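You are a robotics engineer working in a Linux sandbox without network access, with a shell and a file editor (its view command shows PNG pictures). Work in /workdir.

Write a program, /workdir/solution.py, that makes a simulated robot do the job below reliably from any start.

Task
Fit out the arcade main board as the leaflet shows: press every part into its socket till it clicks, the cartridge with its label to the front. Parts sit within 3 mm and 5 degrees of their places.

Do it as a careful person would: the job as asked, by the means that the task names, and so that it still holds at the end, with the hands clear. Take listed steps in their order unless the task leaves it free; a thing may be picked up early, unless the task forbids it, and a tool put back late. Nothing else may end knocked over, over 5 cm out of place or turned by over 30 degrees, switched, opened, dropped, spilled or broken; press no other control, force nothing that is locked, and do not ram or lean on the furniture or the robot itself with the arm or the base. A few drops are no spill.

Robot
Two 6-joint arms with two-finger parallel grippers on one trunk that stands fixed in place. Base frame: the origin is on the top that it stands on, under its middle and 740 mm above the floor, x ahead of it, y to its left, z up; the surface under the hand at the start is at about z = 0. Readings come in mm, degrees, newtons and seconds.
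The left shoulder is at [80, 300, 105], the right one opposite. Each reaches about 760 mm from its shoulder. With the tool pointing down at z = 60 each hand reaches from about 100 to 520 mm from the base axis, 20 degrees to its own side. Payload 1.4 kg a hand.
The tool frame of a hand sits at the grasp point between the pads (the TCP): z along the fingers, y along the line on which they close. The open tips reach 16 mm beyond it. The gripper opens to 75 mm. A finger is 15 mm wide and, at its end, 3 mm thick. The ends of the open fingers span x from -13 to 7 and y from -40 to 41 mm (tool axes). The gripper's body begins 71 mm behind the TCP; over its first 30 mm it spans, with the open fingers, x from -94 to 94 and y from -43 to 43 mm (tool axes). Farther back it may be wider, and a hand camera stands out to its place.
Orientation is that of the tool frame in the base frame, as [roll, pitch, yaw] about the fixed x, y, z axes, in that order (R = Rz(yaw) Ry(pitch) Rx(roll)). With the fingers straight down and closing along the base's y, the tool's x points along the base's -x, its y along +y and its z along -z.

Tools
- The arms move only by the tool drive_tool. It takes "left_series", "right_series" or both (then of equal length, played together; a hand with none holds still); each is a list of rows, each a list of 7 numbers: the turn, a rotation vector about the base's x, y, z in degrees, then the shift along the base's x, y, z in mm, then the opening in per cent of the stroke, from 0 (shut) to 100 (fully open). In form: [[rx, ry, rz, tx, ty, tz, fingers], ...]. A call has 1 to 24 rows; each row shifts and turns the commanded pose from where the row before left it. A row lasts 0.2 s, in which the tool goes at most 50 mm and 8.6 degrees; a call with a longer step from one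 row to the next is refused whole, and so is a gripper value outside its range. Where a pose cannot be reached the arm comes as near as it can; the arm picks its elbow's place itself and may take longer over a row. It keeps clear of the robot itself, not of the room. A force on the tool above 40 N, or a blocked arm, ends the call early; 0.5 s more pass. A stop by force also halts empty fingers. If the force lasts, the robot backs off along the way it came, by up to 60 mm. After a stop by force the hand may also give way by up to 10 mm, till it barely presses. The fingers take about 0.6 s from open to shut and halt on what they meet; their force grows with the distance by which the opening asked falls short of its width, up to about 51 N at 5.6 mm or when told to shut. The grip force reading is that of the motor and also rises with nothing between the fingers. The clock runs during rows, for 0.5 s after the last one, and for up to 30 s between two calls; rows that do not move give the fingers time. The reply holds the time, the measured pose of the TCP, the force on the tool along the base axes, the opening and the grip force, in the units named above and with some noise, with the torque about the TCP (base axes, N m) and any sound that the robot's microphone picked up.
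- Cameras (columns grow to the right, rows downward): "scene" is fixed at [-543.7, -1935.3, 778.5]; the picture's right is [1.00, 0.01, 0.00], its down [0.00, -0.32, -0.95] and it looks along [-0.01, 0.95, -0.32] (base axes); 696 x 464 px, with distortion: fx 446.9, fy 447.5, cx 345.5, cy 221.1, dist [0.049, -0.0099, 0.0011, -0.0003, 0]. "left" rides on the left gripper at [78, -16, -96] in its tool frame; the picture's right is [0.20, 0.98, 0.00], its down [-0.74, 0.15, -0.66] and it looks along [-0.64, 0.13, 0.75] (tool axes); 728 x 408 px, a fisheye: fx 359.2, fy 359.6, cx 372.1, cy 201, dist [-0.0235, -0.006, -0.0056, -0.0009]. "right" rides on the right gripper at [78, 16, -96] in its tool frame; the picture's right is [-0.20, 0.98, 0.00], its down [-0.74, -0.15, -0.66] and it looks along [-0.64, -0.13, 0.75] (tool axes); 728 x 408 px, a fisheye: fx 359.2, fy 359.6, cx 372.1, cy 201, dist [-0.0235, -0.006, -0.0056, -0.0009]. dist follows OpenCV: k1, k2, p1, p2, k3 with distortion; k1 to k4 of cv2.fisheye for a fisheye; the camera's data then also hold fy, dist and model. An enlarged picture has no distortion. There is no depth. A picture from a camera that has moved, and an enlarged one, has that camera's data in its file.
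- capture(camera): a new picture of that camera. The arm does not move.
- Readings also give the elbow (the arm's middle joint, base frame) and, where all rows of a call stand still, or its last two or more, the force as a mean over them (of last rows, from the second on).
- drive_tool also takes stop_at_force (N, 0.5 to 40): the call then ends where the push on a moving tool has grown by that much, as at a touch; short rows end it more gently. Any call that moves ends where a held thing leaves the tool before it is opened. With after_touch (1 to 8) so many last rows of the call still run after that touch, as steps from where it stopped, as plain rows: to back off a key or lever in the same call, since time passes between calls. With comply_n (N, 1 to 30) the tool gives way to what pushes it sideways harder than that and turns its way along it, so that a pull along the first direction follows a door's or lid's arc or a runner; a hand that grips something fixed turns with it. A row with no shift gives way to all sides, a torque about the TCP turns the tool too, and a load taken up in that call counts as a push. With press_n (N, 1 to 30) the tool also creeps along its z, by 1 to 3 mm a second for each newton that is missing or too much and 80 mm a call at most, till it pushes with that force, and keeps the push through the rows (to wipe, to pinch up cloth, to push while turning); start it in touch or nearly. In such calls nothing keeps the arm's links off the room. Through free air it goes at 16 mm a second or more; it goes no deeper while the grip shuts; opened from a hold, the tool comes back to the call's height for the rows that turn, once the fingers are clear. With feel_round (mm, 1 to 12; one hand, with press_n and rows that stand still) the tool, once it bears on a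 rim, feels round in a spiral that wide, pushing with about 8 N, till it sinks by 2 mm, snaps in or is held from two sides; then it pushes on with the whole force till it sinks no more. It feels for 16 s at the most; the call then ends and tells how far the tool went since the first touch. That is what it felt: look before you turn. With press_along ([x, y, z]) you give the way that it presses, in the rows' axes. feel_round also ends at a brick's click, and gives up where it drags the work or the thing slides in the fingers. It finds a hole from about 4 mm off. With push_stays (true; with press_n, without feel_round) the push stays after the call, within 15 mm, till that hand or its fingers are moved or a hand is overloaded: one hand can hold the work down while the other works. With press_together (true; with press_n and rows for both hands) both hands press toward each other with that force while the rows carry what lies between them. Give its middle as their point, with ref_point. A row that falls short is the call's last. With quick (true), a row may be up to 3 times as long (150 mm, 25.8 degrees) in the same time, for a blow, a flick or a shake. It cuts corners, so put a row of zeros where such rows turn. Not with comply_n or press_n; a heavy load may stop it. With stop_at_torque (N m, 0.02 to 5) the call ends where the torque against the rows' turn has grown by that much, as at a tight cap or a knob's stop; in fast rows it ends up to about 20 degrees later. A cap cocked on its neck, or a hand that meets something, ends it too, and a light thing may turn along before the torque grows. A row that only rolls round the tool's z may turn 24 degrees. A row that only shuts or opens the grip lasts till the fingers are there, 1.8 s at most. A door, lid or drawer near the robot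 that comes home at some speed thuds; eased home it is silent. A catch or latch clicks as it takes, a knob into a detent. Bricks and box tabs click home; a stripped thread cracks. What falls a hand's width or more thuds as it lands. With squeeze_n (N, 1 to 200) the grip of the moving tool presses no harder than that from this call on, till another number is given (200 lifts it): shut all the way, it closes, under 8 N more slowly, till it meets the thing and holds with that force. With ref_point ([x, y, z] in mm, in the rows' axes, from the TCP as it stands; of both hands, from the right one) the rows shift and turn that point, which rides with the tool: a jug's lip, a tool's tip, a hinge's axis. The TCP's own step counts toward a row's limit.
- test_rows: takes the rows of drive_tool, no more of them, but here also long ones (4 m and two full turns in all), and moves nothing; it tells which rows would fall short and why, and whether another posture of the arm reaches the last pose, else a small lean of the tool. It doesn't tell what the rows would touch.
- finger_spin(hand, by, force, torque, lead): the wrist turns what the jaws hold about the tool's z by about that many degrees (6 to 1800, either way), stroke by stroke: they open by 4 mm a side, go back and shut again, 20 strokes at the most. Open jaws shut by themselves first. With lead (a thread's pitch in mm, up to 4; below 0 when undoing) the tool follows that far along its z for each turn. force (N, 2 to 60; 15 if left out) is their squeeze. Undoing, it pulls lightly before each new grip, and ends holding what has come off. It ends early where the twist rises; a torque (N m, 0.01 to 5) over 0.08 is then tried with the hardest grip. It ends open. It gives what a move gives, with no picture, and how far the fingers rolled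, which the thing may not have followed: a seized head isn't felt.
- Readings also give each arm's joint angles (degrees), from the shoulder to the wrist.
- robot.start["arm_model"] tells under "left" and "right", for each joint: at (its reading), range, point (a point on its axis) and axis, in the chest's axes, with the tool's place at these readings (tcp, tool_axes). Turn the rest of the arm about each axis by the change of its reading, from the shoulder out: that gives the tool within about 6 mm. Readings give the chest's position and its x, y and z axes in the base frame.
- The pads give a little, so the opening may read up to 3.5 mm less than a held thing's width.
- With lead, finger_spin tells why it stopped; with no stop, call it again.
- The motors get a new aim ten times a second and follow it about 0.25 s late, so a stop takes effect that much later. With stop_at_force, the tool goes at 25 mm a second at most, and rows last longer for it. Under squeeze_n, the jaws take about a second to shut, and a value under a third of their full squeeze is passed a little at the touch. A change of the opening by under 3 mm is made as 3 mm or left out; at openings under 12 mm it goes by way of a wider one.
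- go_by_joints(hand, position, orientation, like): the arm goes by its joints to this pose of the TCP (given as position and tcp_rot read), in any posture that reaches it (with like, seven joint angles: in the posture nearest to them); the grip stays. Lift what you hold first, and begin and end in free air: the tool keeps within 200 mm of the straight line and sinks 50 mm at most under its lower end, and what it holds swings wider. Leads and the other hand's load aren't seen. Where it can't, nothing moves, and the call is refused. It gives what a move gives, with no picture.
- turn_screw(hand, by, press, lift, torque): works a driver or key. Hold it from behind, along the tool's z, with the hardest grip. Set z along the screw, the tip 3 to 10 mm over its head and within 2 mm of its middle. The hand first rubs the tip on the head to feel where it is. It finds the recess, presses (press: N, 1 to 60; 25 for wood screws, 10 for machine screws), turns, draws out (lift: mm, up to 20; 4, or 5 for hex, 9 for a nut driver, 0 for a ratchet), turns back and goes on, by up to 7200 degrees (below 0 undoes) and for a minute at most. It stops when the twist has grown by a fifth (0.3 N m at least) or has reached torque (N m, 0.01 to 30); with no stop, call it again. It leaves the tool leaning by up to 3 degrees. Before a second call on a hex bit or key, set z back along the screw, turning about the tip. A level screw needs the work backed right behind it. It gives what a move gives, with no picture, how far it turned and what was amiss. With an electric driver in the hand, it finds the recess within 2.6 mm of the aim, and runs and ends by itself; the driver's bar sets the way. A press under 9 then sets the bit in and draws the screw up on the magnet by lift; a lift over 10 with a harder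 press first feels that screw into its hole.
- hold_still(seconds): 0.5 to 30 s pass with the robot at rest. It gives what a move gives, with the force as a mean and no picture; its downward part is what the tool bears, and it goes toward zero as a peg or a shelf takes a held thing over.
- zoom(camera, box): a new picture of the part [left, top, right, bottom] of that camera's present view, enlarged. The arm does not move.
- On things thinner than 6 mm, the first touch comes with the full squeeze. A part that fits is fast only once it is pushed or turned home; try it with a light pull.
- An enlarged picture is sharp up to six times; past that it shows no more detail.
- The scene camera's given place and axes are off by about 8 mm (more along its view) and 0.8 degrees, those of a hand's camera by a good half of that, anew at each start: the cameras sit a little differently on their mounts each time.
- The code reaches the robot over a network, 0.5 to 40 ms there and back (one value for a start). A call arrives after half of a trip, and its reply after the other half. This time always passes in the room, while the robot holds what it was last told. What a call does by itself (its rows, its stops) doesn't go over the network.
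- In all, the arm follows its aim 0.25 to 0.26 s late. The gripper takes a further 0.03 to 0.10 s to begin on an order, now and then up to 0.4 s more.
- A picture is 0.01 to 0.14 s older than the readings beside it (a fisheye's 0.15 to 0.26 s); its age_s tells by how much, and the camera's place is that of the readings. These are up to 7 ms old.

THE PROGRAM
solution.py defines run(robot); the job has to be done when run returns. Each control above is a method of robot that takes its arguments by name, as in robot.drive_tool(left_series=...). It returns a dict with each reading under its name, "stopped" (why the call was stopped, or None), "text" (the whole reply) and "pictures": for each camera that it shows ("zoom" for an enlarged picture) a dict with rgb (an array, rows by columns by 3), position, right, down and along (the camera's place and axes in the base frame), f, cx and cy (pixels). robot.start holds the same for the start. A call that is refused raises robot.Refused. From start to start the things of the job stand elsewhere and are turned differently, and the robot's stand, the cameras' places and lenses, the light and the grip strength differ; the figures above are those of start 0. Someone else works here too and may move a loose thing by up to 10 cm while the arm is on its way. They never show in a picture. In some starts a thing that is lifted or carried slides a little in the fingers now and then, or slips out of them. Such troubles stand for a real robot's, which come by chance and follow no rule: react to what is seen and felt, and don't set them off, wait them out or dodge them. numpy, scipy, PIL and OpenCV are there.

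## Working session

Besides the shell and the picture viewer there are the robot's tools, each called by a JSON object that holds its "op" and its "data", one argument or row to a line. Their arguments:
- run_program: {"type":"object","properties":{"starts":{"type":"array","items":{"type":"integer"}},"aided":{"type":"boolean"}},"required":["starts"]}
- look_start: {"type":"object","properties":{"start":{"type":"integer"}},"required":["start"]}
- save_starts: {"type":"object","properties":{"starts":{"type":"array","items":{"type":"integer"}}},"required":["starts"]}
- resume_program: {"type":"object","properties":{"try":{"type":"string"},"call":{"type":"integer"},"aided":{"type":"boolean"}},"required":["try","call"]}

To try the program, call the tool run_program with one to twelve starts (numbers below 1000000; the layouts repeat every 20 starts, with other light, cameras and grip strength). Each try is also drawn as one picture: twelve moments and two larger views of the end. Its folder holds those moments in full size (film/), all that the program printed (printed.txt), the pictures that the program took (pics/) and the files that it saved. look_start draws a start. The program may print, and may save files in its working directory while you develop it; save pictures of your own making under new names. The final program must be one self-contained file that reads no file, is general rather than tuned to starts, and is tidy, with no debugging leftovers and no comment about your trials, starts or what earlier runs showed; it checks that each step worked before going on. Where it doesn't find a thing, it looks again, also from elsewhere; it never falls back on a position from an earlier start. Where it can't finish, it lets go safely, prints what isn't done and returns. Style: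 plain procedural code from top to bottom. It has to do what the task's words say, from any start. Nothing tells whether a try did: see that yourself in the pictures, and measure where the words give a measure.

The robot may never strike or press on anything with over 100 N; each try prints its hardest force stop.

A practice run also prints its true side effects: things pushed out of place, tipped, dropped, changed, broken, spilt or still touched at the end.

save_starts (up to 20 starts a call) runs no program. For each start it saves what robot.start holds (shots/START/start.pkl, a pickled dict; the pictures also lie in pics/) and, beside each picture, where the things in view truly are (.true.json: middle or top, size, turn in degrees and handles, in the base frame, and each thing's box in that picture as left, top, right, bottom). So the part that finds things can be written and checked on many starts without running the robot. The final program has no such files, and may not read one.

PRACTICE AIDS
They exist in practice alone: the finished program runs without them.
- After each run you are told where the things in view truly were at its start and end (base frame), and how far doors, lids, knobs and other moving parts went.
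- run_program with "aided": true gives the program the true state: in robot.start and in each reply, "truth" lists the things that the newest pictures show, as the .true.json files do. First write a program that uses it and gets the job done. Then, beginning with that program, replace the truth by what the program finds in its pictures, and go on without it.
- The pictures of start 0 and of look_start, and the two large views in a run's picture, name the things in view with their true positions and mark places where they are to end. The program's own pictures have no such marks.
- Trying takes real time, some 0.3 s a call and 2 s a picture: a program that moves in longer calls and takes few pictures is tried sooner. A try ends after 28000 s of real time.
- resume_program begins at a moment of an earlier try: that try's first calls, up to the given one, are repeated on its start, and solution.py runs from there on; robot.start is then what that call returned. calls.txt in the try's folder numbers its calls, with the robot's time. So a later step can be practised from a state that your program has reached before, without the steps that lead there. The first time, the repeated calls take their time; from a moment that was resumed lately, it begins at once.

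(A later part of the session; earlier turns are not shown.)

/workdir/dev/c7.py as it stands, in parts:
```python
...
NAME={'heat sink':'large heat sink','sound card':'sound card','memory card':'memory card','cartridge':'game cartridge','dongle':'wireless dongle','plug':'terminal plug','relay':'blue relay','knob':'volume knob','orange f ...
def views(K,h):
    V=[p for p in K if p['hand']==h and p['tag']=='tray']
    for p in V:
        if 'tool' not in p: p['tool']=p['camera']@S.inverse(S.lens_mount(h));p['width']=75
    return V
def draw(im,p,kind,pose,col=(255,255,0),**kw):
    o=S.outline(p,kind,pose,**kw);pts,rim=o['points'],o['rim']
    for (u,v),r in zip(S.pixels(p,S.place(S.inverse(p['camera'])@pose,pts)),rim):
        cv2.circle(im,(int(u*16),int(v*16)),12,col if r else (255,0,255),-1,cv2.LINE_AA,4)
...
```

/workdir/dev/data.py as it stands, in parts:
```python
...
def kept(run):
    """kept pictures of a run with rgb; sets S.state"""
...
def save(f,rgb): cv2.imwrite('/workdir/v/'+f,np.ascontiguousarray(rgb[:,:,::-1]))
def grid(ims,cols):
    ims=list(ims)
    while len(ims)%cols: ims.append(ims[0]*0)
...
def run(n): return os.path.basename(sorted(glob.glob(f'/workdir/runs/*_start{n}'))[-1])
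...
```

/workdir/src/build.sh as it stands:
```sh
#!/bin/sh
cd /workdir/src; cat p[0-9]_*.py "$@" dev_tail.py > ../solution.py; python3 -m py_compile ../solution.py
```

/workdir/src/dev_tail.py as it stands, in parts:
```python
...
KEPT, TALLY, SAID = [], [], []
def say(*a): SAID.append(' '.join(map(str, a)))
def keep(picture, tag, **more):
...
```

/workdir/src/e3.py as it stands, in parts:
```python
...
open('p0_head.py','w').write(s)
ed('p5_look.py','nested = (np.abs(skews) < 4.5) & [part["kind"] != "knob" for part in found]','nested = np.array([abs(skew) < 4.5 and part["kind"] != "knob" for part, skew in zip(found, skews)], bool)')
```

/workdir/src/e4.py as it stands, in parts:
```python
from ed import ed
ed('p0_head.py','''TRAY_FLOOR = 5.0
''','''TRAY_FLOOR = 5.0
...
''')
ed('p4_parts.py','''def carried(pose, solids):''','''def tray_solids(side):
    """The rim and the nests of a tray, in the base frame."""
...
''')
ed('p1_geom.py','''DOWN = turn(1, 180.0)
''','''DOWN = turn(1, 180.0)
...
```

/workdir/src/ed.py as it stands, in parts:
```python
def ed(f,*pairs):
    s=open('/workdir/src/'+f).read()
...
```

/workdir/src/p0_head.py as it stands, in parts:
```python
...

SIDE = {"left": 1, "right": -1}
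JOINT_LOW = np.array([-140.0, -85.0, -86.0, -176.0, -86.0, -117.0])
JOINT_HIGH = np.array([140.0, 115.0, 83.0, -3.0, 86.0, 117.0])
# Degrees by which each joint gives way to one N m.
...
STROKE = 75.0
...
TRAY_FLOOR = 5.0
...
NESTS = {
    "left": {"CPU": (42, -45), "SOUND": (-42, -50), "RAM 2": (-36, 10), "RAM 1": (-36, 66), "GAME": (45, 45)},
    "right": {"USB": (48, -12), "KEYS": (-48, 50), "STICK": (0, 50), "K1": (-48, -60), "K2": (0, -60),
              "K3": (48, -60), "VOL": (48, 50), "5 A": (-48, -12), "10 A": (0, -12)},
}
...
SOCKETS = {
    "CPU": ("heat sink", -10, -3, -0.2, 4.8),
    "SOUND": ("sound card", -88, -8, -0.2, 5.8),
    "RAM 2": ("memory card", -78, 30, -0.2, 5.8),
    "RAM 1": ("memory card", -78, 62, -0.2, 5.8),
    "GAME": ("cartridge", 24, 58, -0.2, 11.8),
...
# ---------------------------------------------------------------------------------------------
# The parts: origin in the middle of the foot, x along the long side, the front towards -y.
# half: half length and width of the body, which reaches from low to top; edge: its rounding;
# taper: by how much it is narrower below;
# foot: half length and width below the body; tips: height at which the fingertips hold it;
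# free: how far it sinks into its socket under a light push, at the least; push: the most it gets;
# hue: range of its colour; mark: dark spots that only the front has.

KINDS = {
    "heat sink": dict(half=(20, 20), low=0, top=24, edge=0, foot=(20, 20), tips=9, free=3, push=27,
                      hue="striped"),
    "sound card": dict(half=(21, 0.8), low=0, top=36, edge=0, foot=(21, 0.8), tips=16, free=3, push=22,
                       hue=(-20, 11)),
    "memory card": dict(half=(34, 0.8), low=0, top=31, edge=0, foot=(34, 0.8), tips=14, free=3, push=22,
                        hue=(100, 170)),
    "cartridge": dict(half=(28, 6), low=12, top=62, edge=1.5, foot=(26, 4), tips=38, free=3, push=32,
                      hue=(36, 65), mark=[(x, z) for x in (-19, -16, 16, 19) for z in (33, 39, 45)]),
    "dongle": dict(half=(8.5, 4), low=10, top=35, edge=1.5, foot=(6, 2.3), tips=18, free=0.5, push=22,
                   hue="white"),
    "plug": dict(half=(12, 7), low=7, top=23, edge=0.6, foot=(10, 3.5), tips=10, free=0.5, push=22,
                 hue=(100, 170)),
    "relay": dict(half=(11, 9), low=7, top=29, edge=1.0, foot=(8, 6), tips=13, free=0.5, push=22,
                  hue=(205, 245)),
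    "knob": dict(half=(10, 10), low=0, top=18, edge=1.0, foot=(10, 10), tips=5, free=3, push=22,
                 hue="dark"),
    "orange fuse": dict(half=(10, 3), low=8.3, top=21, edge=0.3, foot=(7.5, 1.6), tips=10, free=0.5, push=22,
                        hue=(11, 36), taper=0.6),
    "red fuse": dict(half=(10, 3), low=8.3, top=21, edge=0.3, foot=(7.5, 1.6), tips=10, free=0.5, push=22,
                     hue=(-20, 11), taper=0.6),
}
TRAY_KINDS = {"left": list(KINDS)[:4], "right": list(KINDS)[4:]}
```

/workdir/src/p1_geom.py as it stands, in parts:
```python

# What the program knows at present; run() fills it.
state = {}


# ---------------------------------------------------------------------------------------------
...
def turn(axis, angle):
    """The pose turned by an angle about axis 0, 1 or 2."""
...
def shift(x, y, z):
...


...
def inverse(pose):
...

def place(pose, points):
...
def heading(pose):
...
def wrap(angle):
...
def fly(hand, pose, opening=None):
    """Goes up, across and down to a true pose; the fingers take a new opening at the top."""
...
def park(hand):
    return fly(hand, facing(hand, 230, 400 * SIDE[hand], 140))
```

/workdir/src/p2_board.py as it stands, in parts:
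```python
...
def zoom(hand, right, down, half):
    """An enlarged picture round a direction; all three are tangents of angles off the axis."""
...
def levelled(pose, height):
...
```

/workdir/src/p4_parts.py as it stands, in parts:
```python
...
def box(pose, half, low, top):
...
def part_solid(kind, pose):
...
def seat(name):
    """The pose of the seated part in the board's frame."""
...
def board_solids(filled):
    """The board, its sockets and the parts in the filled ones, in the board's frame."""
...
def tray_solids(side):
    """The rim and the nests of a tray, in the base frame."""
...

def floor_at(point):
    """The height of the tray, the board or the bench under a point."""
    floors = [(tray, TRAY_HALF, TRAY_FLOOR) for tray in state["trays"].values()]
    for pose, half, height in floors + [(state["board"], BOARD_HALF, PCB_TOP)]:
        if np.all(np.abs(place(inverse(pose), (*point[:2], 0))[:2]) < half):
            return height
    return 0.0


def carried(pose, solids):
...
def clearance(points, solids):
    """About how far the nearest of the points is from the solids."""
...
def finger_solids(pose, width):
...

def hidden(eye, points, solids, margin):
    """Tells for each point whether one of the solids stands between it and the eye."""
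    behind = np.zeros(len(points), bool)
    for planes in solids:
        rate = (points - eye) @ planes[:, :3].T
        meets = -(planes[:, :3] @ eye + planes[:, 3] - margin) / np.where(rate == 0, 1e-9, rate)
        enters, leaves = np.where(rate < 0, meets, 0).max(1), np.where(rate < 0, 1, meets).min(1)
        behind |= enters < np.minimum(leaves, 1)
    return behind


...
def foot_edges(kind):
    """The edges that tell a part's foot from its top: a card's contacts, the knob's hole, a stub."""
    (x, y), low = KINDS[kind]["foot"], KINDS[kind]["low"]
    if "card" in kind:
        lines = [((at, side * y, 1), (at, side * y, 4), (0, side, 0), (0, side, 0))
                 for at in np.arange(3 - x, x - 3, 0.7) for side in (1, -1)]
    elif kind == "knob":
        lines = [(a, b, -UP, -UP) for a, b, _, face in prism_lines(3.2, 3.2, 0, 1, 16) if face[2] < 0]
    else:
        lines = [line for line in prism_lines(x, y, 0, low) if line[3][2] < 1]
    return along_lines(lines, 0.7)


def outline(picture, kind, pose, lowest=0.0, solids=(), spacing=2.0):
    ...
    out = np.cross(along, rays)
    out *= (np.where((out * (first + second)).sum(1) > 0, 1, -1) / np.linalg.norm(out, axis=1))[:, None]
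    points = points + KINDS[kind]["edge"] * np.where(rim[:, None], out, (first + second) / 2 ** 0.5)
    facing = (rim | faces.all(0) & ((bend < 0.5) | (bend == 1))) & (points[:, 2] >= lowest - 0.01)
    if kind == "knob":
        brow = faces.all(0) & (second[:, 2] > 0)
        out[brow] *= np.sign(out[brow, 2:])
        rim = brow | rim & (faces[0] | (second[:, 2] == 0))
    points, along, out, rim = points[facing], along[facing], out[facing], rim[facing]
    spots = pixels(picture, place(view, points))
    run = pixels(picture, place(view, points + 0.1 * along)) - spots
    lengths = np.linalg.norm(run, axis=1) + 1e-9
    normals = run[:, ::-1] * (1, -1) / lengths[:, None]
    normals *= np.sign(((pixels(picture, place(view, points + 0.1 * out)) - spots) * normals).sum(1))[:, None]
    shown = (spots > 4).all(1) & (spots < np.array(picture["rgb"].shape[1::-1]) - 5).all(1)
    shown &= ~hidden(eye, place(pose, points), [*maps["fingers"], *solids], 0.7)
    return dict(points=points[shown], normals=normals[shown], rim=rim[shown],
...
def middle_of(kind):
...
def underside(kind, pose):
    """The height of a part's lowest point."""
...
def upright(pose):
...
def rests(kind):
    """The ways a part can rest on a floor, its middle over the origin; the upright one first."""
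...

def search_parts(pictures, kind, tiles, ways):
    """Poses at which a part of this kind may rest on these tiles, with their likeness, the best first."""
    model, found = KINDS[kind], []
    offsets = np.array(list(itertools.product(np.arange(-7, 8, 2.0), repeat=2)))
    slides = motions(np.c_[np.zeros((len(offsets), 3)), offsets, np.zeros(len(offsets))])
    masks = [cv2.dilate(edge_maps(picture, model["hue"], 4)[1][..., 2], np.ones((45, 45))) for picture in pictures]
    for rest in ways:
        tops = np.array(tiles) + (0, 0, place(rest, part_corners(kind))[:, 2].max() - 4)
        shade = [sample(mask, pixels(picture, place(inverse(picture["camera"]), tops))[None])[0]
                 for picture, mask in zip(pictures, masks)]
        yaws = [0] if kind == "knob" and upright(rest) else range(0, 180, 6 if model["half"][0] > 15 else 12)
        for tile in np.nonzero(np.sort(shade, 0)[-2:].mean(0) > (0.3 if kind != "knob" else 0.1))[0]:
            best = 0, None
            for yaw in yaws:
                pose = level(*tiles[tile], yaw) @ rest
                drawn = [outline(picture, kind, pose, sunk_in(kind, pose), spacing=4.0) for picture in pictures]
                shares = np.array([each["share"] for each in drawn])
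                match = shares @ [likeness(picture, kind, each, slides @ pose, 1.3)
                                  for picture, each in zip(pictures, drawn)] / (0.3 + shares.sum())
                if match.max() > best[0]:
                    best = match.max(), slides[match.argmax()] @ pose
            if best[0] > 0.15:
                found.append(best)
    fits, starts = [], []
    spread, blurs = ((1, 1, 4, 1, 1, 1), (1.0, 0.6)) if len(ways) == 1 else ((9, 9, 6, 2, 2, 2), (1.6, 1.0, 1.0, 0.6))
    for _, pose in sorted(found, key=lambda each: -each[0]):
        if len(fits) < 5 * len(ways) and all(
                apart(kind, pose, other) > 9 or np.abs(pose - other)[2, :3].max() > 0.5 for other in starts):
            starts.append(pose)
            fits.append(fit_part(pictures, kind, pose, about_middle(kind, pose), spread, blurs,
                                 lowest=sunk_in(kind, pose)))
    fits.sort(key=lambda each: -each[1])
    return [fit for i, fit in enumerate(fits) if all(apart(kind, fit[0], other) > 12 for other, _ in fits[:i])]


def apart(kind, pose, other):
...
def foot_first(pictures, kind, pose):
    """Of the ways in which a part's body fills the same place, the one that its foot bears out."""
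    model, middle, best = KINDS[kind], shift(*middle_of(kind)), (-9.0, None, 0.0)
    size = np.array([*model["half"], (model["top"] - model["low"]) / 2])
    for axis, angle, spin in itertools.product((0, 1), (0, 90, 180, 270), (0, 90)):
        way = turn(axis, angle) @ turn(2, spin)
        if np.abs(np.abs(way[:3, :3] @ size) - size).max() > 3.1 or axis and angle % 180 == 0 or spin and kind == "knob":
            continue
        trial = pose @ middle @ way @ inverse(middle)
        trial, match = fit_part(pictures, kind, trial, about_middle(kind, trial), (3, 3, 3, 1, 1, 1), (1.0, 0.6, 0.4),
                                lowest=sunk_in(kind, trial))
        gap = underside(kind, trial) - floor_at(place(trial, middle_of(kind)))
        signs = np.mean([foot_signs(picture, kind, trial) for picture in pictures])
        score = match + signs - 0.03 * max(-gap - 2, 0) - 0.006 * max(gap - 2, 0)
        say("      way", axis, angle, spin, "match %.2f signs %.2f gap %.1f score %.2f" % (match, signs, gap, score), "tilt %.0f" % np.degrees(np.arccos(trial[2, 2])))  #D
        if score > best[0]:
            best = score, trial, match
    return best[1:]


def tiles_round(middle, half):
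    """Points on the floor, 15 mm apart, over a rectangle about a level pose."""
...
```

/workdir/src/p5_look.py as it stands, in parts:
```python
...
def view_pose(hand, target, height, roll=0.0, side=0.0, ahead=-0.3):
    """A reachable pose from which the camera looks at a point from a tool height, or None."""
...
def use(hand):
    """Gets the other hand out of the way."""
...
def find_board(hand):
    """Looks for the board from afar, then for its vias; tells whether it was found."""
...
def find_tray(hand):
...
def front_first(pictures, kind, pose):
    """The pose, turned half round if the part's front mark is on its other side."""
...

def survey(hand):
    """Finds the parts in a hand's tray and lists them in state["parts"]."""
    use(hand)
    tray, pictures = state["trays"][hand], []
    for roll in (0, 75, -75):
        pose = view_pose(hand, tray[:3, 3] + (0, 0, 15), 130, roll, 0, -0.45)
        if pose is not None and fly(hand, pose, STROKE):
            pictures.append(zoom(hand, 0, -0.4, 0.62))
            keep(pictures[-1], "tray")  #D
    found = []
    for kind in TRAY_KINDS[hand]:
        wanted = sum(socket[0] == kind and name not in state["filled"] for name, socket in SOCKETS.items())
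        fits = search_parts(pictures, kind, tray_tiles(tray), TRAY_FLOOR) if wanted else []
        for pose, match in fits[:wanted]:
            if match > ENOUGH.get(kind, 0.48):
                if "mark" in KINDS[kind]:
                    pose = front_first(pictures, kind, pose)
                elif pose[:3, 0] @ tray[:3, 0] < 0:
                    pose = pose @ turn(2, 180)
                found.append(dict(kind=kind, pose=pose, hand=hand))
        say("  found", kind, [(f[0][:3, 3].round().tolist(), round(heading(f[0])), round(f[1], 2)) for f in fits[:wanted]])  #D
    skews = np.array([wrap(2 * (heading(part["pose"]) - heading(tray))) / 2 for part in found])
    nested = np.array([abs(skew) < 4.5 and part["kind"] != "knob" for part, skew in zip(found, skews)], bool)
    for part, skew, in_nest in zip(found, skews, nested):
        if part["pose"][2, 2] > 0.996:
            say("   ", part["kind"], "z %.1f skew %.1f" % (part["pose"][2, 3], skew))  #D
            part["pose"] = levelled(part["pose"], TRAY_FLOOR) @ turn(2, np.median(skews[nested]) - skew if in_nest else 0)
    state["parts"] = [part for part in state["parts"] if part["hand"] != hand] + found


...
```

View /workdir/v/a.png

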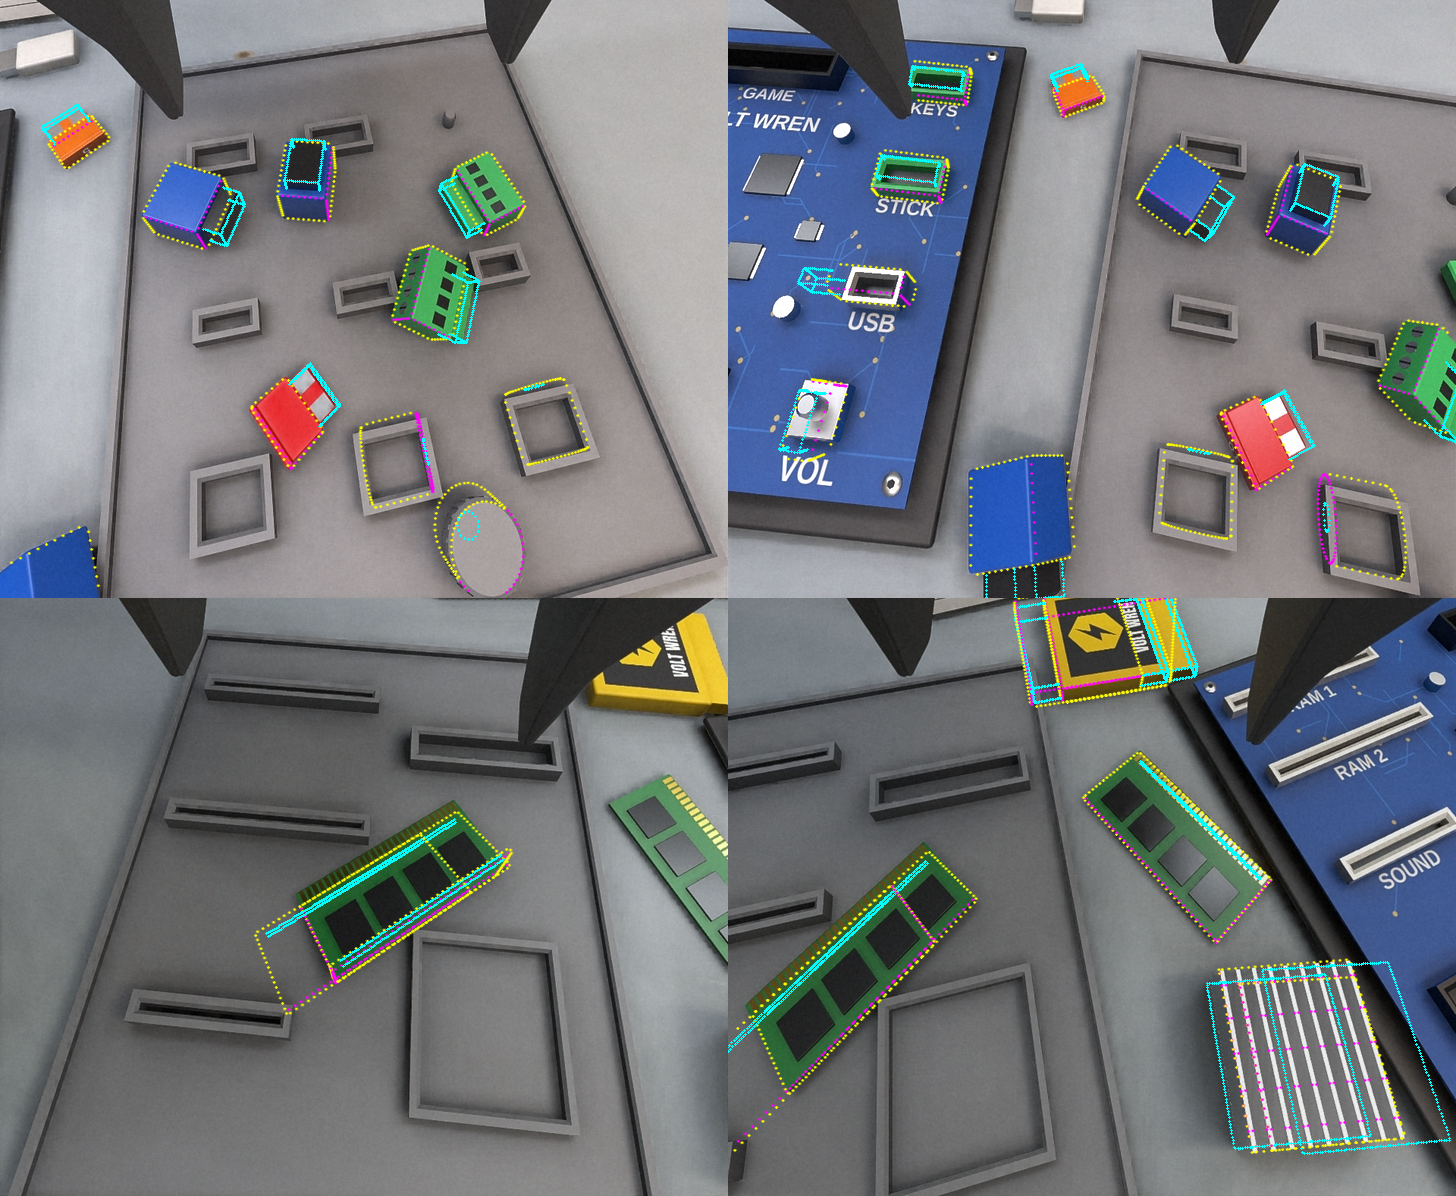

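```bash
cd /workdir/src; cat > e5.py <<'EOF'
from ed import ed
s=open('p0_head.py').read()
s=s[:s.index('# The parts: origin')]+'''# The parts: origin in the middle of the foot, x along the long side, the front towards -y.
#   half: half length and width of the body, which reaches from low to top
#   edge: its rounding; taper: by how much it is narrower below
#   foot: half length and width below the body
#   tips: height of the fingertips that press it home; waist: of the pads that hand it over
#   free: how far it sinks into its socket under a light push, at the least; push: the most it gets
#   hue: range of its colour; mark: dark spots that only the front has
#   sure: the likeness that a clear picture of it reaches

KINDS = {
    "heat sink": dict(half=(20, 20), low=0, top=24, edge=0, foot=(20, 20), tips=9, waist=6,
                      free=3, push=27, hue="striped", sure=0.45),
    "sound card": dict(half=(21, 0.8), low=0, top=36, edge=0, foot=(21, 0.8), tips=16, waist=7,
                       free=3, push=22, hue=(-20, 11), sure=0.46),
    "memory card": dict(half=(34, 0.8), low=0, top=31, edge=0, foot=(34, 0.8), tips=14, waist=7,
                        free=3, push=22, hue=(100, 170), sure=0.46),
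    "cartridge": dict(half=(28, 6), low=12, top=62, edge=1.5, foot=(26, 4), tips=38, waist=24,
                      free=3, push=32, hue=(36, 65), sure=0.5,
                      mark=[(x, z) for x in (-19, -16, 16, 19) for z in (33, 39, 45)]),
    "dongle": dict(half=(8.5, 4), low=10, top=35, edge=1.5, foot=(6, 2.3), tips=18, waist=12,
                   free=0.5, push=22, hue="white", sure=0.4),
    "plug": dict(half=(12, 7), low=7, top=23, edge=0.6, foot=(10, 3.5), tips=10, waist=7.5,
                 free=0.5, push=22, hue=(100, 170), sure=0.55),
    "relay": dict(half=(11, 9), low=7, top=29, edge=1.0, foot=(8, 6), tips=13, waist=9,
                  free=0.5, push=22, hue=(205, 245), sure=0.55),
    "knob": dict(half=(10, 10), low=0, top=18, edge=1.0, foot=(10, 10), tips=5, waist=4,
                 free=3, push=22, hue="dark", sure=0.34),
    "orange fuse": dict(half=(10, 3), low=8.3, top=21, edge=0.3, foot=(7.5, 1.6), tips=10, waist=8.5,
                        free=0.5, push=22, hue=(11, 36), sure=0.5, taper=0.6),
    "red fuse": dict(half=(10, 3), low=8.3, top=21, edge=0.3, foot=(7.5, 1.6), tips=10, waist=8.5,
                     free=0.5, push=22, hue=(-20, 11), sure=0.5, taper=0.6),
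}
TRAY_KINDS = {"left": list(KINDS)[:4], "right": list(KINDS)[4:]}

# What the program knows at present; run() fills it.
state = {}
'''
open('p0_head.py','w').write(s)
ed('p0_head.py','''SIDE = {"left": 1, "right": -1}
''','''SIDE = {"left": 1, "right": -1}
OTHER = {"left": "right", "right": "left"}
''')
ed('p1_geom.py','''
# What the program knows at present; run() fills it.
state = {}
''','','''230, 400 * SIDE[hand], 140''','''230, 400 * SIDE[hand], 170''')
ed('p4_parts.py','''def floor_at(point):''','''def obstacles(but=None):
    """All that stands on the bench, in the base frame, except one loose part and its nest."""
    solids = [solid for side in state["trays"] for solid in tray_solids(side)]
    solids += carried(state["board"], board_solids(state["filled"]))
    if but is not None and but["nested"]:
        solids = [solid for solid in solids if clearance(place(but["pose"], [(0, 0, 3)]), [solid]) > 0]
    return solids + [part_solid(part["kind"], part["pose"]) for part in state["parts"] if part is not but]


def has_room(kind, pose, solids):
    """Tells whether a part could be at this pose without running deep into the solids."""
    model = KINDS[kind]
    x, y = np.maximum(np.subtract(model["half"], 4.5 if kind == "knob" else 2.5), 0)
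    inside = itertools.product(np.linspace(-x, x, 7), (-y, 0, y), np.linspace(model["low"] + 2.5, model["top"] - 2.5, 6))
    return clearance(place(pose, list(inside)), solids) > -0.5


def floor_at(point):''',
'''def hidden(eye, points''','''def hand_solids(width):
    """Fingers, body and camera of a hand, in the tool's frame."""
    return finger_solids(np.eye(4), width) + [box(shift(8, 0, 0), (102, 43), -130, -71)]


def hidden(eye, points''',
'''    points, along, out, rim = points[facing]''','''    if "card" in kind:
        rim &= points[:, 2] > 5
    points, along, out, rim = points[facing]''',
'''def search_parts(pictures, kind, tiles, ways):''','''def search_parts(pictures, kind, tiles, ways, solids=()):''',
'''        for tile in np.nonzero(np.sort(shade, 0)[-2:].mean(0) > (0.3 if kind != "knob" else 0.1))[0]:
            best = 0, None
''','''        for tile in np.nonzero(np.sort(shade, 0)[-2:].mean(0) > (0.3 if kind != "knob" else 0.1))[0]:
            best = 0, None
''',
'''            if best[0] > 0.15:
''','''            if best[0] > 0.15 and has_room(kind, shift(0, 0, 3) @ best[1], solids):
''',
'''    return [fit for i, fit in enumerate(fits) if all(apart(kind, fit[0], other) > 12 for other, _ in fits[:i])]
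''','''    return fits
''',
'''        score = match + signs - 0.03 * max(-gap - 2, 0) - 0.006 * max(gap - 2, 0)
''','''        score = match + signs + 0.06 * upright(trial) - 0.03 * max(-gap - 2, 0) - 0.006 * max(gap - 2, 0)
''',
'''    model, middle, best = KINDS[kind], shift(*middle_of(kind)), (-9.0, None, 0.0)
''','''    model, middle, best = KINDS[kind], shift(*middle_of(kind)), (-9.0, pose)
''','''            best = score, trial, match
    return best[1:]
''','''            best = score, trial
    return best[1]
''',
'''    for axis, angle, spin in itertools.product((0, 1), (0, 90, 180, 270), (0, 90)):
        way = turn(axis, angle) @ turn(2, spin)
        if np.abs(np.abs(way[:3, :3] @ size) - size).max() > 3.1 or axis and angle % 180 == 0 or spin and kind == "knob":
            continue
''','''    for (axis, angle), spin in itertools.product(((0, 0), (0, 90), (0, 180), (0, 270), (1, 90), (1, 270)),
                                                 (0,) if kind == "knob" else (0, 90)):
        way = turn(axis, angle) @ turn(2, spin)
        if np.abs(np.abs(way[:3, :3] @ size) - size).max() > 3.1:
            continue
''')
s=open('p5_look.py').read()
s=s[:s.index('def survey(hand)')]+'''def views_of(point, half):
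    """Pictures of a place from three sides; half is the tangent of half their field."""
    for hand in sorted(SIDE, key=lambda hand: -SIDE[hand] * point[1]):
        target = np.array([*point[:2], floor_at(point) + 10])
        poses = [view_pose(hand, target, 130, roll, 0, -0.45) for roll in (0, 75, -75)]
        poses = [pose for pose in poses if pose is not None]
        if len(poses) > 1:
            use(hand)
            pictures = [zoom(hand, 0, -0.4, half) for pose in poses if fly(hand, pose, STROKE)]
            return pictures
    return []


def lacking(kind):
    """How many parts of a kind are neither seated nor found."""
    needed = sum(socket[0] == kind and name not in state["filled"] for name, socket in SOCKETS.items())
    return needed - sum(part["kind"] == kind for part in state["parts"])


def nest_of(kind, pose, within):
    """The nest or empty socket in which a part at this pose stands, as the pose of its foot; or None."""
    places = [(name, state["trays"][side] @ shift(x, y, TRAY_FLOOR))
              for side in state["trays"] for name, (x, y) in NESTS[side].items()]
    places += [(name, state["board"] @ seat(name)) for name in SOCKETS if name not in state["filled"]]
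    for name, nest in places:
        skew = wrap(2 * (heading(pose) - heading(nest))) / 2
        if (KINDS[SOCKETS[name][0]]["foot"] == KINDS[kind]["foot"] and pose[2, 2] > 0.996
                and np.linalg.norm((pose - nest)[:2, 3]) < within and (abs(skew) < 4.5 or kind == "knob")):
            return nest
    return None


def note_part(pictures, kind, pose, nest):
    """Lists a part, set down on what it rests on."""
    if "mark" in KINDS[kind]:
        pose = front_first(pictures, kind, pose)
    elif upright(pose) and pose[:3, 0] @ state["board"][:3, 0] < 0:
        pose = pose @ turn(2, 180)
    floor = floor_at(place(pose, middle_of(kind)))
    if nest is not None:
        skew = wrap(2 * (heading(pose) - heading(nest))) / 2
        pose = levelled(pose, floor if floor == TRAY_FLOOR else pose[2, 3]) @ turn(2, -skew)
    elif pose[2, 2] > 0.996 and abs(pose[2, 3] - floor) < 3:
        pose = levelled(pose, floor)
    elif not upright(pose) and underside(kind, pose) < floor + 2:
        pose = shift(0, 0, floor - underside(kind, pose)) @ pose
    state["parts"].append(dict(kind=kind, pose=pose, nested=nest is not None))
    say("  found", kind, pose[:3, 3].round(1), "heading %.0f tilt %.0f" % (heading(pose), np.degrees(np.arccos(min(pose[2, 2], 1)))), "nested" * (nest is not None))  #D


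def note_parts(pictures, kind, tiles, standing):
    """Lists the lacking parts of a kind: those of the standing fits that hold good, then fallen ones."""
    enough = min(KINDS[kind]["sure"], 0.48)
    for fits in (standing, None):
        if fits is None and lacking(kind) > 0:
            fits = search_parts(pictures, kind, tiles, rests(kind), obstacles())
        say("  fits", kind, [round(match, 2) for _, match in fits or ()][:6])  #D
        for pose, match in fits or ():
            nest = nest_of(kind, pose, 2.5)
            solids = obstacles(dict(pose=pose, nested=nest is not None))
            if match > enough and lacking(kind) > 0 and has_room(kind, pose, solids):
                turned = pose if nest is not None else foot_first(pictures, kind, pose)
                note_part(pictures, kind, pose if upright(pose) and upright(turned) else turned, nest)


def survey(side):
    """Finds a tray and lists the parts in it anew; tells whether it found the tray."""
    if not find_tray(side):
        return False
    tray = state["trays"][side]
    state["parts"] = [part for part in state["parts"] if part["kind"] not in TRAY_KINDS[side]]
    pictures, tiles = views_of(tray[:3, 3], 0.62), tiles_round(tray, (75, 90))
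    for picture in pictures: keep(picture, "tray")  #D
    standing = {kind: search_parts(pictures, kind, tiles, rests(kind)[:1])
                for kind in TRAY_KINDS[side] if lacking(kind) > 0 and pictures}
    # The parts that stand in their nests tell the tray's pose better than its rim does.
    pairs = [(pose, nest_of(kind, pose, 8)) for kind, fits in standing.items() for pose, match in fits[:lacking(kind)]
             if kind != "knob" and match > KINDS[kind]["sure"] - 0.1]
    pairs = [(pose, nest) for pose, nest in pairs if nest is not None]
    if pairs:
        skew = np.median([wrap(2 * (heading(pose) - heading(nest))) / 2 for pose, nest in pairs])
        turned = tray @ turn(2, skew)
        offset = np.median([(pose - turned @ inverse(tray) @ nest)[:2, 3] for pose, nest in pairs], 0)
        state["trays"][side] = shift(*offset, 0) @ turned
        say("  tray by", len(pairs), offset.round(1), round(skew, 1))  #D
    for kind, fits in standing.items():
        note_parts(pictures, kind, tiles, fits)
    return True


def look_for(kind, point, radius):
    """Looks for a lacking part round a point; tells whether it found one."""
    before, pictures = lacking(kind), views_of(point, 0.62 if radius > 50 else 0.28)
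    for picture in pictures: keep(picture, "look", middle=point)  #D
    if pictures:
        tiles = [tile for tile in tiles_round(shift(*point[:2], 0), (radius, radius))
                 if np.linalg.norm(np.subtract(tile, point)[:2]) < radius + 8]
        note_parts(pictures, kind, tiles, search_parts(pictures, kind, tiles, rests(kind)[:1]))
    return lacking(kind) < before


def forget(part):
    state["parts"] = [other for other in state["parts"] if other is not part]


def hunt(kind, clues):
    """Looks for a lacking part: round the clues, in its tray, then farther and farther away."""
    side = "left" if kind in TRAY_KINDS["left"] else "right"
    if any(look_for(kind, clue, 90) for clue in clues):
        return True
    find_board(side)
    if survey(side) and any(part["kind"] == kind for part in state["parts"]):
        return True
    clues = [*clues, state["trays"][side][:3, 3]]
    spots = [clues[-1] + (x, y, 0) for x in (-120, -15, 85) for y in np.arange(-480, 481, 120) if (x, y) != (-15, 0)]
    spots.sort(key=lambda spot: sum(np.linalg.norm((spot - clue)[:2]) for clue in clues))
    return any(look_for(kind, spot, 90) for spot in spots[:14])


def inspect(part):
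    """Takes a closer look at how a fallen part lies."""
    forget(part)
    if look_for(part["kind"], place(part["pose"], middle_of(part["kind"])), 15):
        state["parts"][-1]["inspected"] = True


TRUNK = box(np.eye(4), (50, 50), 0, 600)
VIEWS = ((125, 70, 8, -30, 30), (95, 30, -10, 40, 40), (95, -30, 0, -50, 0),
         (120, -80, 8, 0, -30), (95, -60, -8, 20, 40), (100, 0, 8, -20, -40))
'''
open('p5_look.py','w').write(s)
EOF
python3 e5.py; ./build.sh; cat > ../dev/f2.py <<'EOF'
# offline survey on kept tray pictures
from data import *
from c7 import draw,NAME,views
import time
def offline(V,side,tray):
    S.state['parts']=[];S.state['filled']=[];S.state['trays'][side]=tray
    S.find_tray=lambda s:True;S.views_of=lambda p,h:V;S.SAID.clear();t=time.time()
    S.survey(side);return time.time()-t
if __name__=='__main__':
  ims=[]
  for r in sys.argv[1:]:
    K,L=kept(r);trays=dict(L['state']['trays'])
    if 'CPU' in L.get('states',{}): S.state.update(pickle.loads(L['states']['CPU'][1]))
    for side in os.environ.get('H','right left').split():
        V=views(K,side)[:3];dt=offline(V,side,trays[side]);im=V[0]['rgb'].copy()
        for p in S.state['parts']: draw(im,V[0],p['kind'],p['pose'])
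        ims.append(im[::-1,::-1][130:])
        print(r,side[0],'%.0fs'%dt,[l.strip() for l in S.SAID if 'tray by' in l],'lack',[k for k in S.TRAY_KINDS[side] if S.lacking(k)],[(p['kind'],'tilt %.0f'%np.degrees(np.arccos(min(1,p['pose'][2,2]))),'z %.0f'%p['pose'][2,3]) for p in S.state['parts'] if not p['nested']],flush=True)
        if os.environ.get('V'): print('\n'.join(S.SAID))
  save('a.png',grid(ims[:4],2))
EOF
cd ../dev; ls ../runs | tr '\n' ' '; python3 f2.py 023_start50 024_start52 024_start57 024_start58
```

```text
002_start1 003_start0 004_start0 005_start0 006_start12 007_start14 007_start6 008_start20 008_start21 008_start22 008_start23 008_start24 008_start25 008_start26 008_start27 008_start28 008_start29 009_start30 009_start31 009_start32 009_start33 009_start34 009_start35 009_start36 009_start37 009_start38 009_start39 010_start40 011_start0 012_start0 013_start40 014_start40 014_start41 015_start42 015_start43 015_start44 016_start42 017_start42 018_start42 019_start44 020_start43 021_start43 022_start44 023_start45 023_start46 023_start47 023_start48 023_start49 023_start50 024_start51 024_start52 024_start53 024_start54 024_start55 024_start56 024_start57 024_start58 025_start57 026_start57 023_start50 r 8s ['tray by 5 [ 5.1 -1.5] -1.0'] lack [] [('plug', 'tilt 0', 'z 5'), ('orange fuse', 'tilt 89', 'z 8'), ('red fuse', 'tilt 0', 'z 5')]
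023_start50 l 10s ['tray by 5 [-2.5 -2.2] 0.4'] lack [] []
024_start52 r 6s ['tray by 6 [-0.1 -1.2] 0.9'] lack [] [('relay', 'tilt 0', 'z 5'), ('red fuse', 'tilt 0', 'z 5')]
024_start52 l 11s ['tray by 5 [-1.   0.7] 0.7'] lack [] []
024_start57 r 5s ['tray by 7 [ 2.7 -0.4] -1.0'] lack [] [('plug', 'tilt 0', 'z 5')]
024_start57 l 9s ['tray by 5 [5.5 0.1] 0.5'] lack [] []
024_start58 r 5s ['tray by 8 [ 3.3 -3.5] 1.0'] lack [] [('knob', 'tilt 0', 'z 5')]
024_start58 l 9s ['tray by 4 [ 5.5 -3. ] 2.1'] lack [] []
```

```bash
cd /workdir/dev; cp ../solution.py /tmp/sol_a.py; (timeout 1500 python3 f2.py 008_start2{0..9} 009_start3{0..9} > /tmp/f2.out 2>&1 &) ; sleep 240; cat /tmp/f2.out
```

```text
008_start20 r 5s ['tray by 8 [ 4.5 -2.4] -1.1'] lack [] []
008_start20 l 8s ['tray by 5 [ 3.2 -4.3] -0.3'] lack [] []
008_start21 r 6s ['tray by 7 [ 4.4 -0. ] -0.1'] lack [] [('knob', 'tilt 0', 'z 5'), ('red fuse', 'tilt 0', 'z 5')]
008_start21 l 9s ['tray by 5 [ 5.4 -2.5] 0.4'] lack [] []
008_start22 r 18s [] lack ['plug', 'relay', 'knob', 'orange fuse', 'red fuse'] [('dongle', 'tilt 164', 'z 41')]
008_start22 l 31s [] lack ['heat sink', 'sound card', 'memory card', 'cartridge'] []
008_start23 r 26s [] lack ['dongle', 'plug', 'relay', 'knob', 'orange fuse', 'red fuse'] []
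008_start23 l 7s [] lack ['heat sink', 'sound card', 'memory card', 'cartridge'] []
008_start24 r 27s [] lack ['dongle', 'plug', 'relay', 'knob', 'orange fuse', 'red fuse'] []
008_start24 l 9s ['tray by 1 [-5.3 -6.2] -0.9'] lack [] [('heat sink', 'tilt 0', 'z 5')]
008_start25 r 6s ['tray by 6 [-1.6  1.8] -0.4'] lack [] [('plug', 'tilt 0', 'z 5'), ('orange fuse', 'tilt 0', 'z 5')]
008_start25 l 11s ['tray by 5 [-0.5  0.5] 0.9'] lack [] []
008_start26 r 7s ['tray by 5 [4.3 0.4] -0.8'] lack [] [('plug', 'tilt 0', 'z 5'), ('orange fuse', 'tilt 0', 'z 5'), ('red fuse', 'tilt 0', 'z 5')]
008_start26 l 10s ['tray by 5 [ 3.6 -3.9] 2.2'] lack [] []
008_start27 r 5s ['tray by 8 [-0.   0.4] 2.0'] lack [] []
008_start27 l 10s ['tray by 5 [ 0.2 -2.9] 1.9'] lack [] []
008_start28 r 6s ['tray by 5 [ 5.5 -0.2] -0.9'] lack [] [('plug', 'tilt 0', 'z 5'), ('orange fuse', 'tilt 0', 'z 5'), ('red fuse', 'tilt 0', 'z 5')]
008_start28 l 10s ['tray by 5 [ 4.3 -0.9] 1.4'] lack [] []
008_start29 r 6s ['tray by 6 [3.2 1.9] -0.3'] lack [] [('plug', 'tilt 0', 'z 5'), ('red fuse', 'tilt 0', 'z 5')]
008_start29 l 10s ['tray by 5 [ 4.9 -0.8] 0.8'] lack [] []
009_start30 r 7s ['tray by 5 [ 0.4 -2.3] 2.4'] lack [] [('plug', 'tilt 0', 'z 5'), ('orange fuse', 'tilt 86', 'z 8'), ('red fuse', 'tilt 0', 'z 5')]
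```

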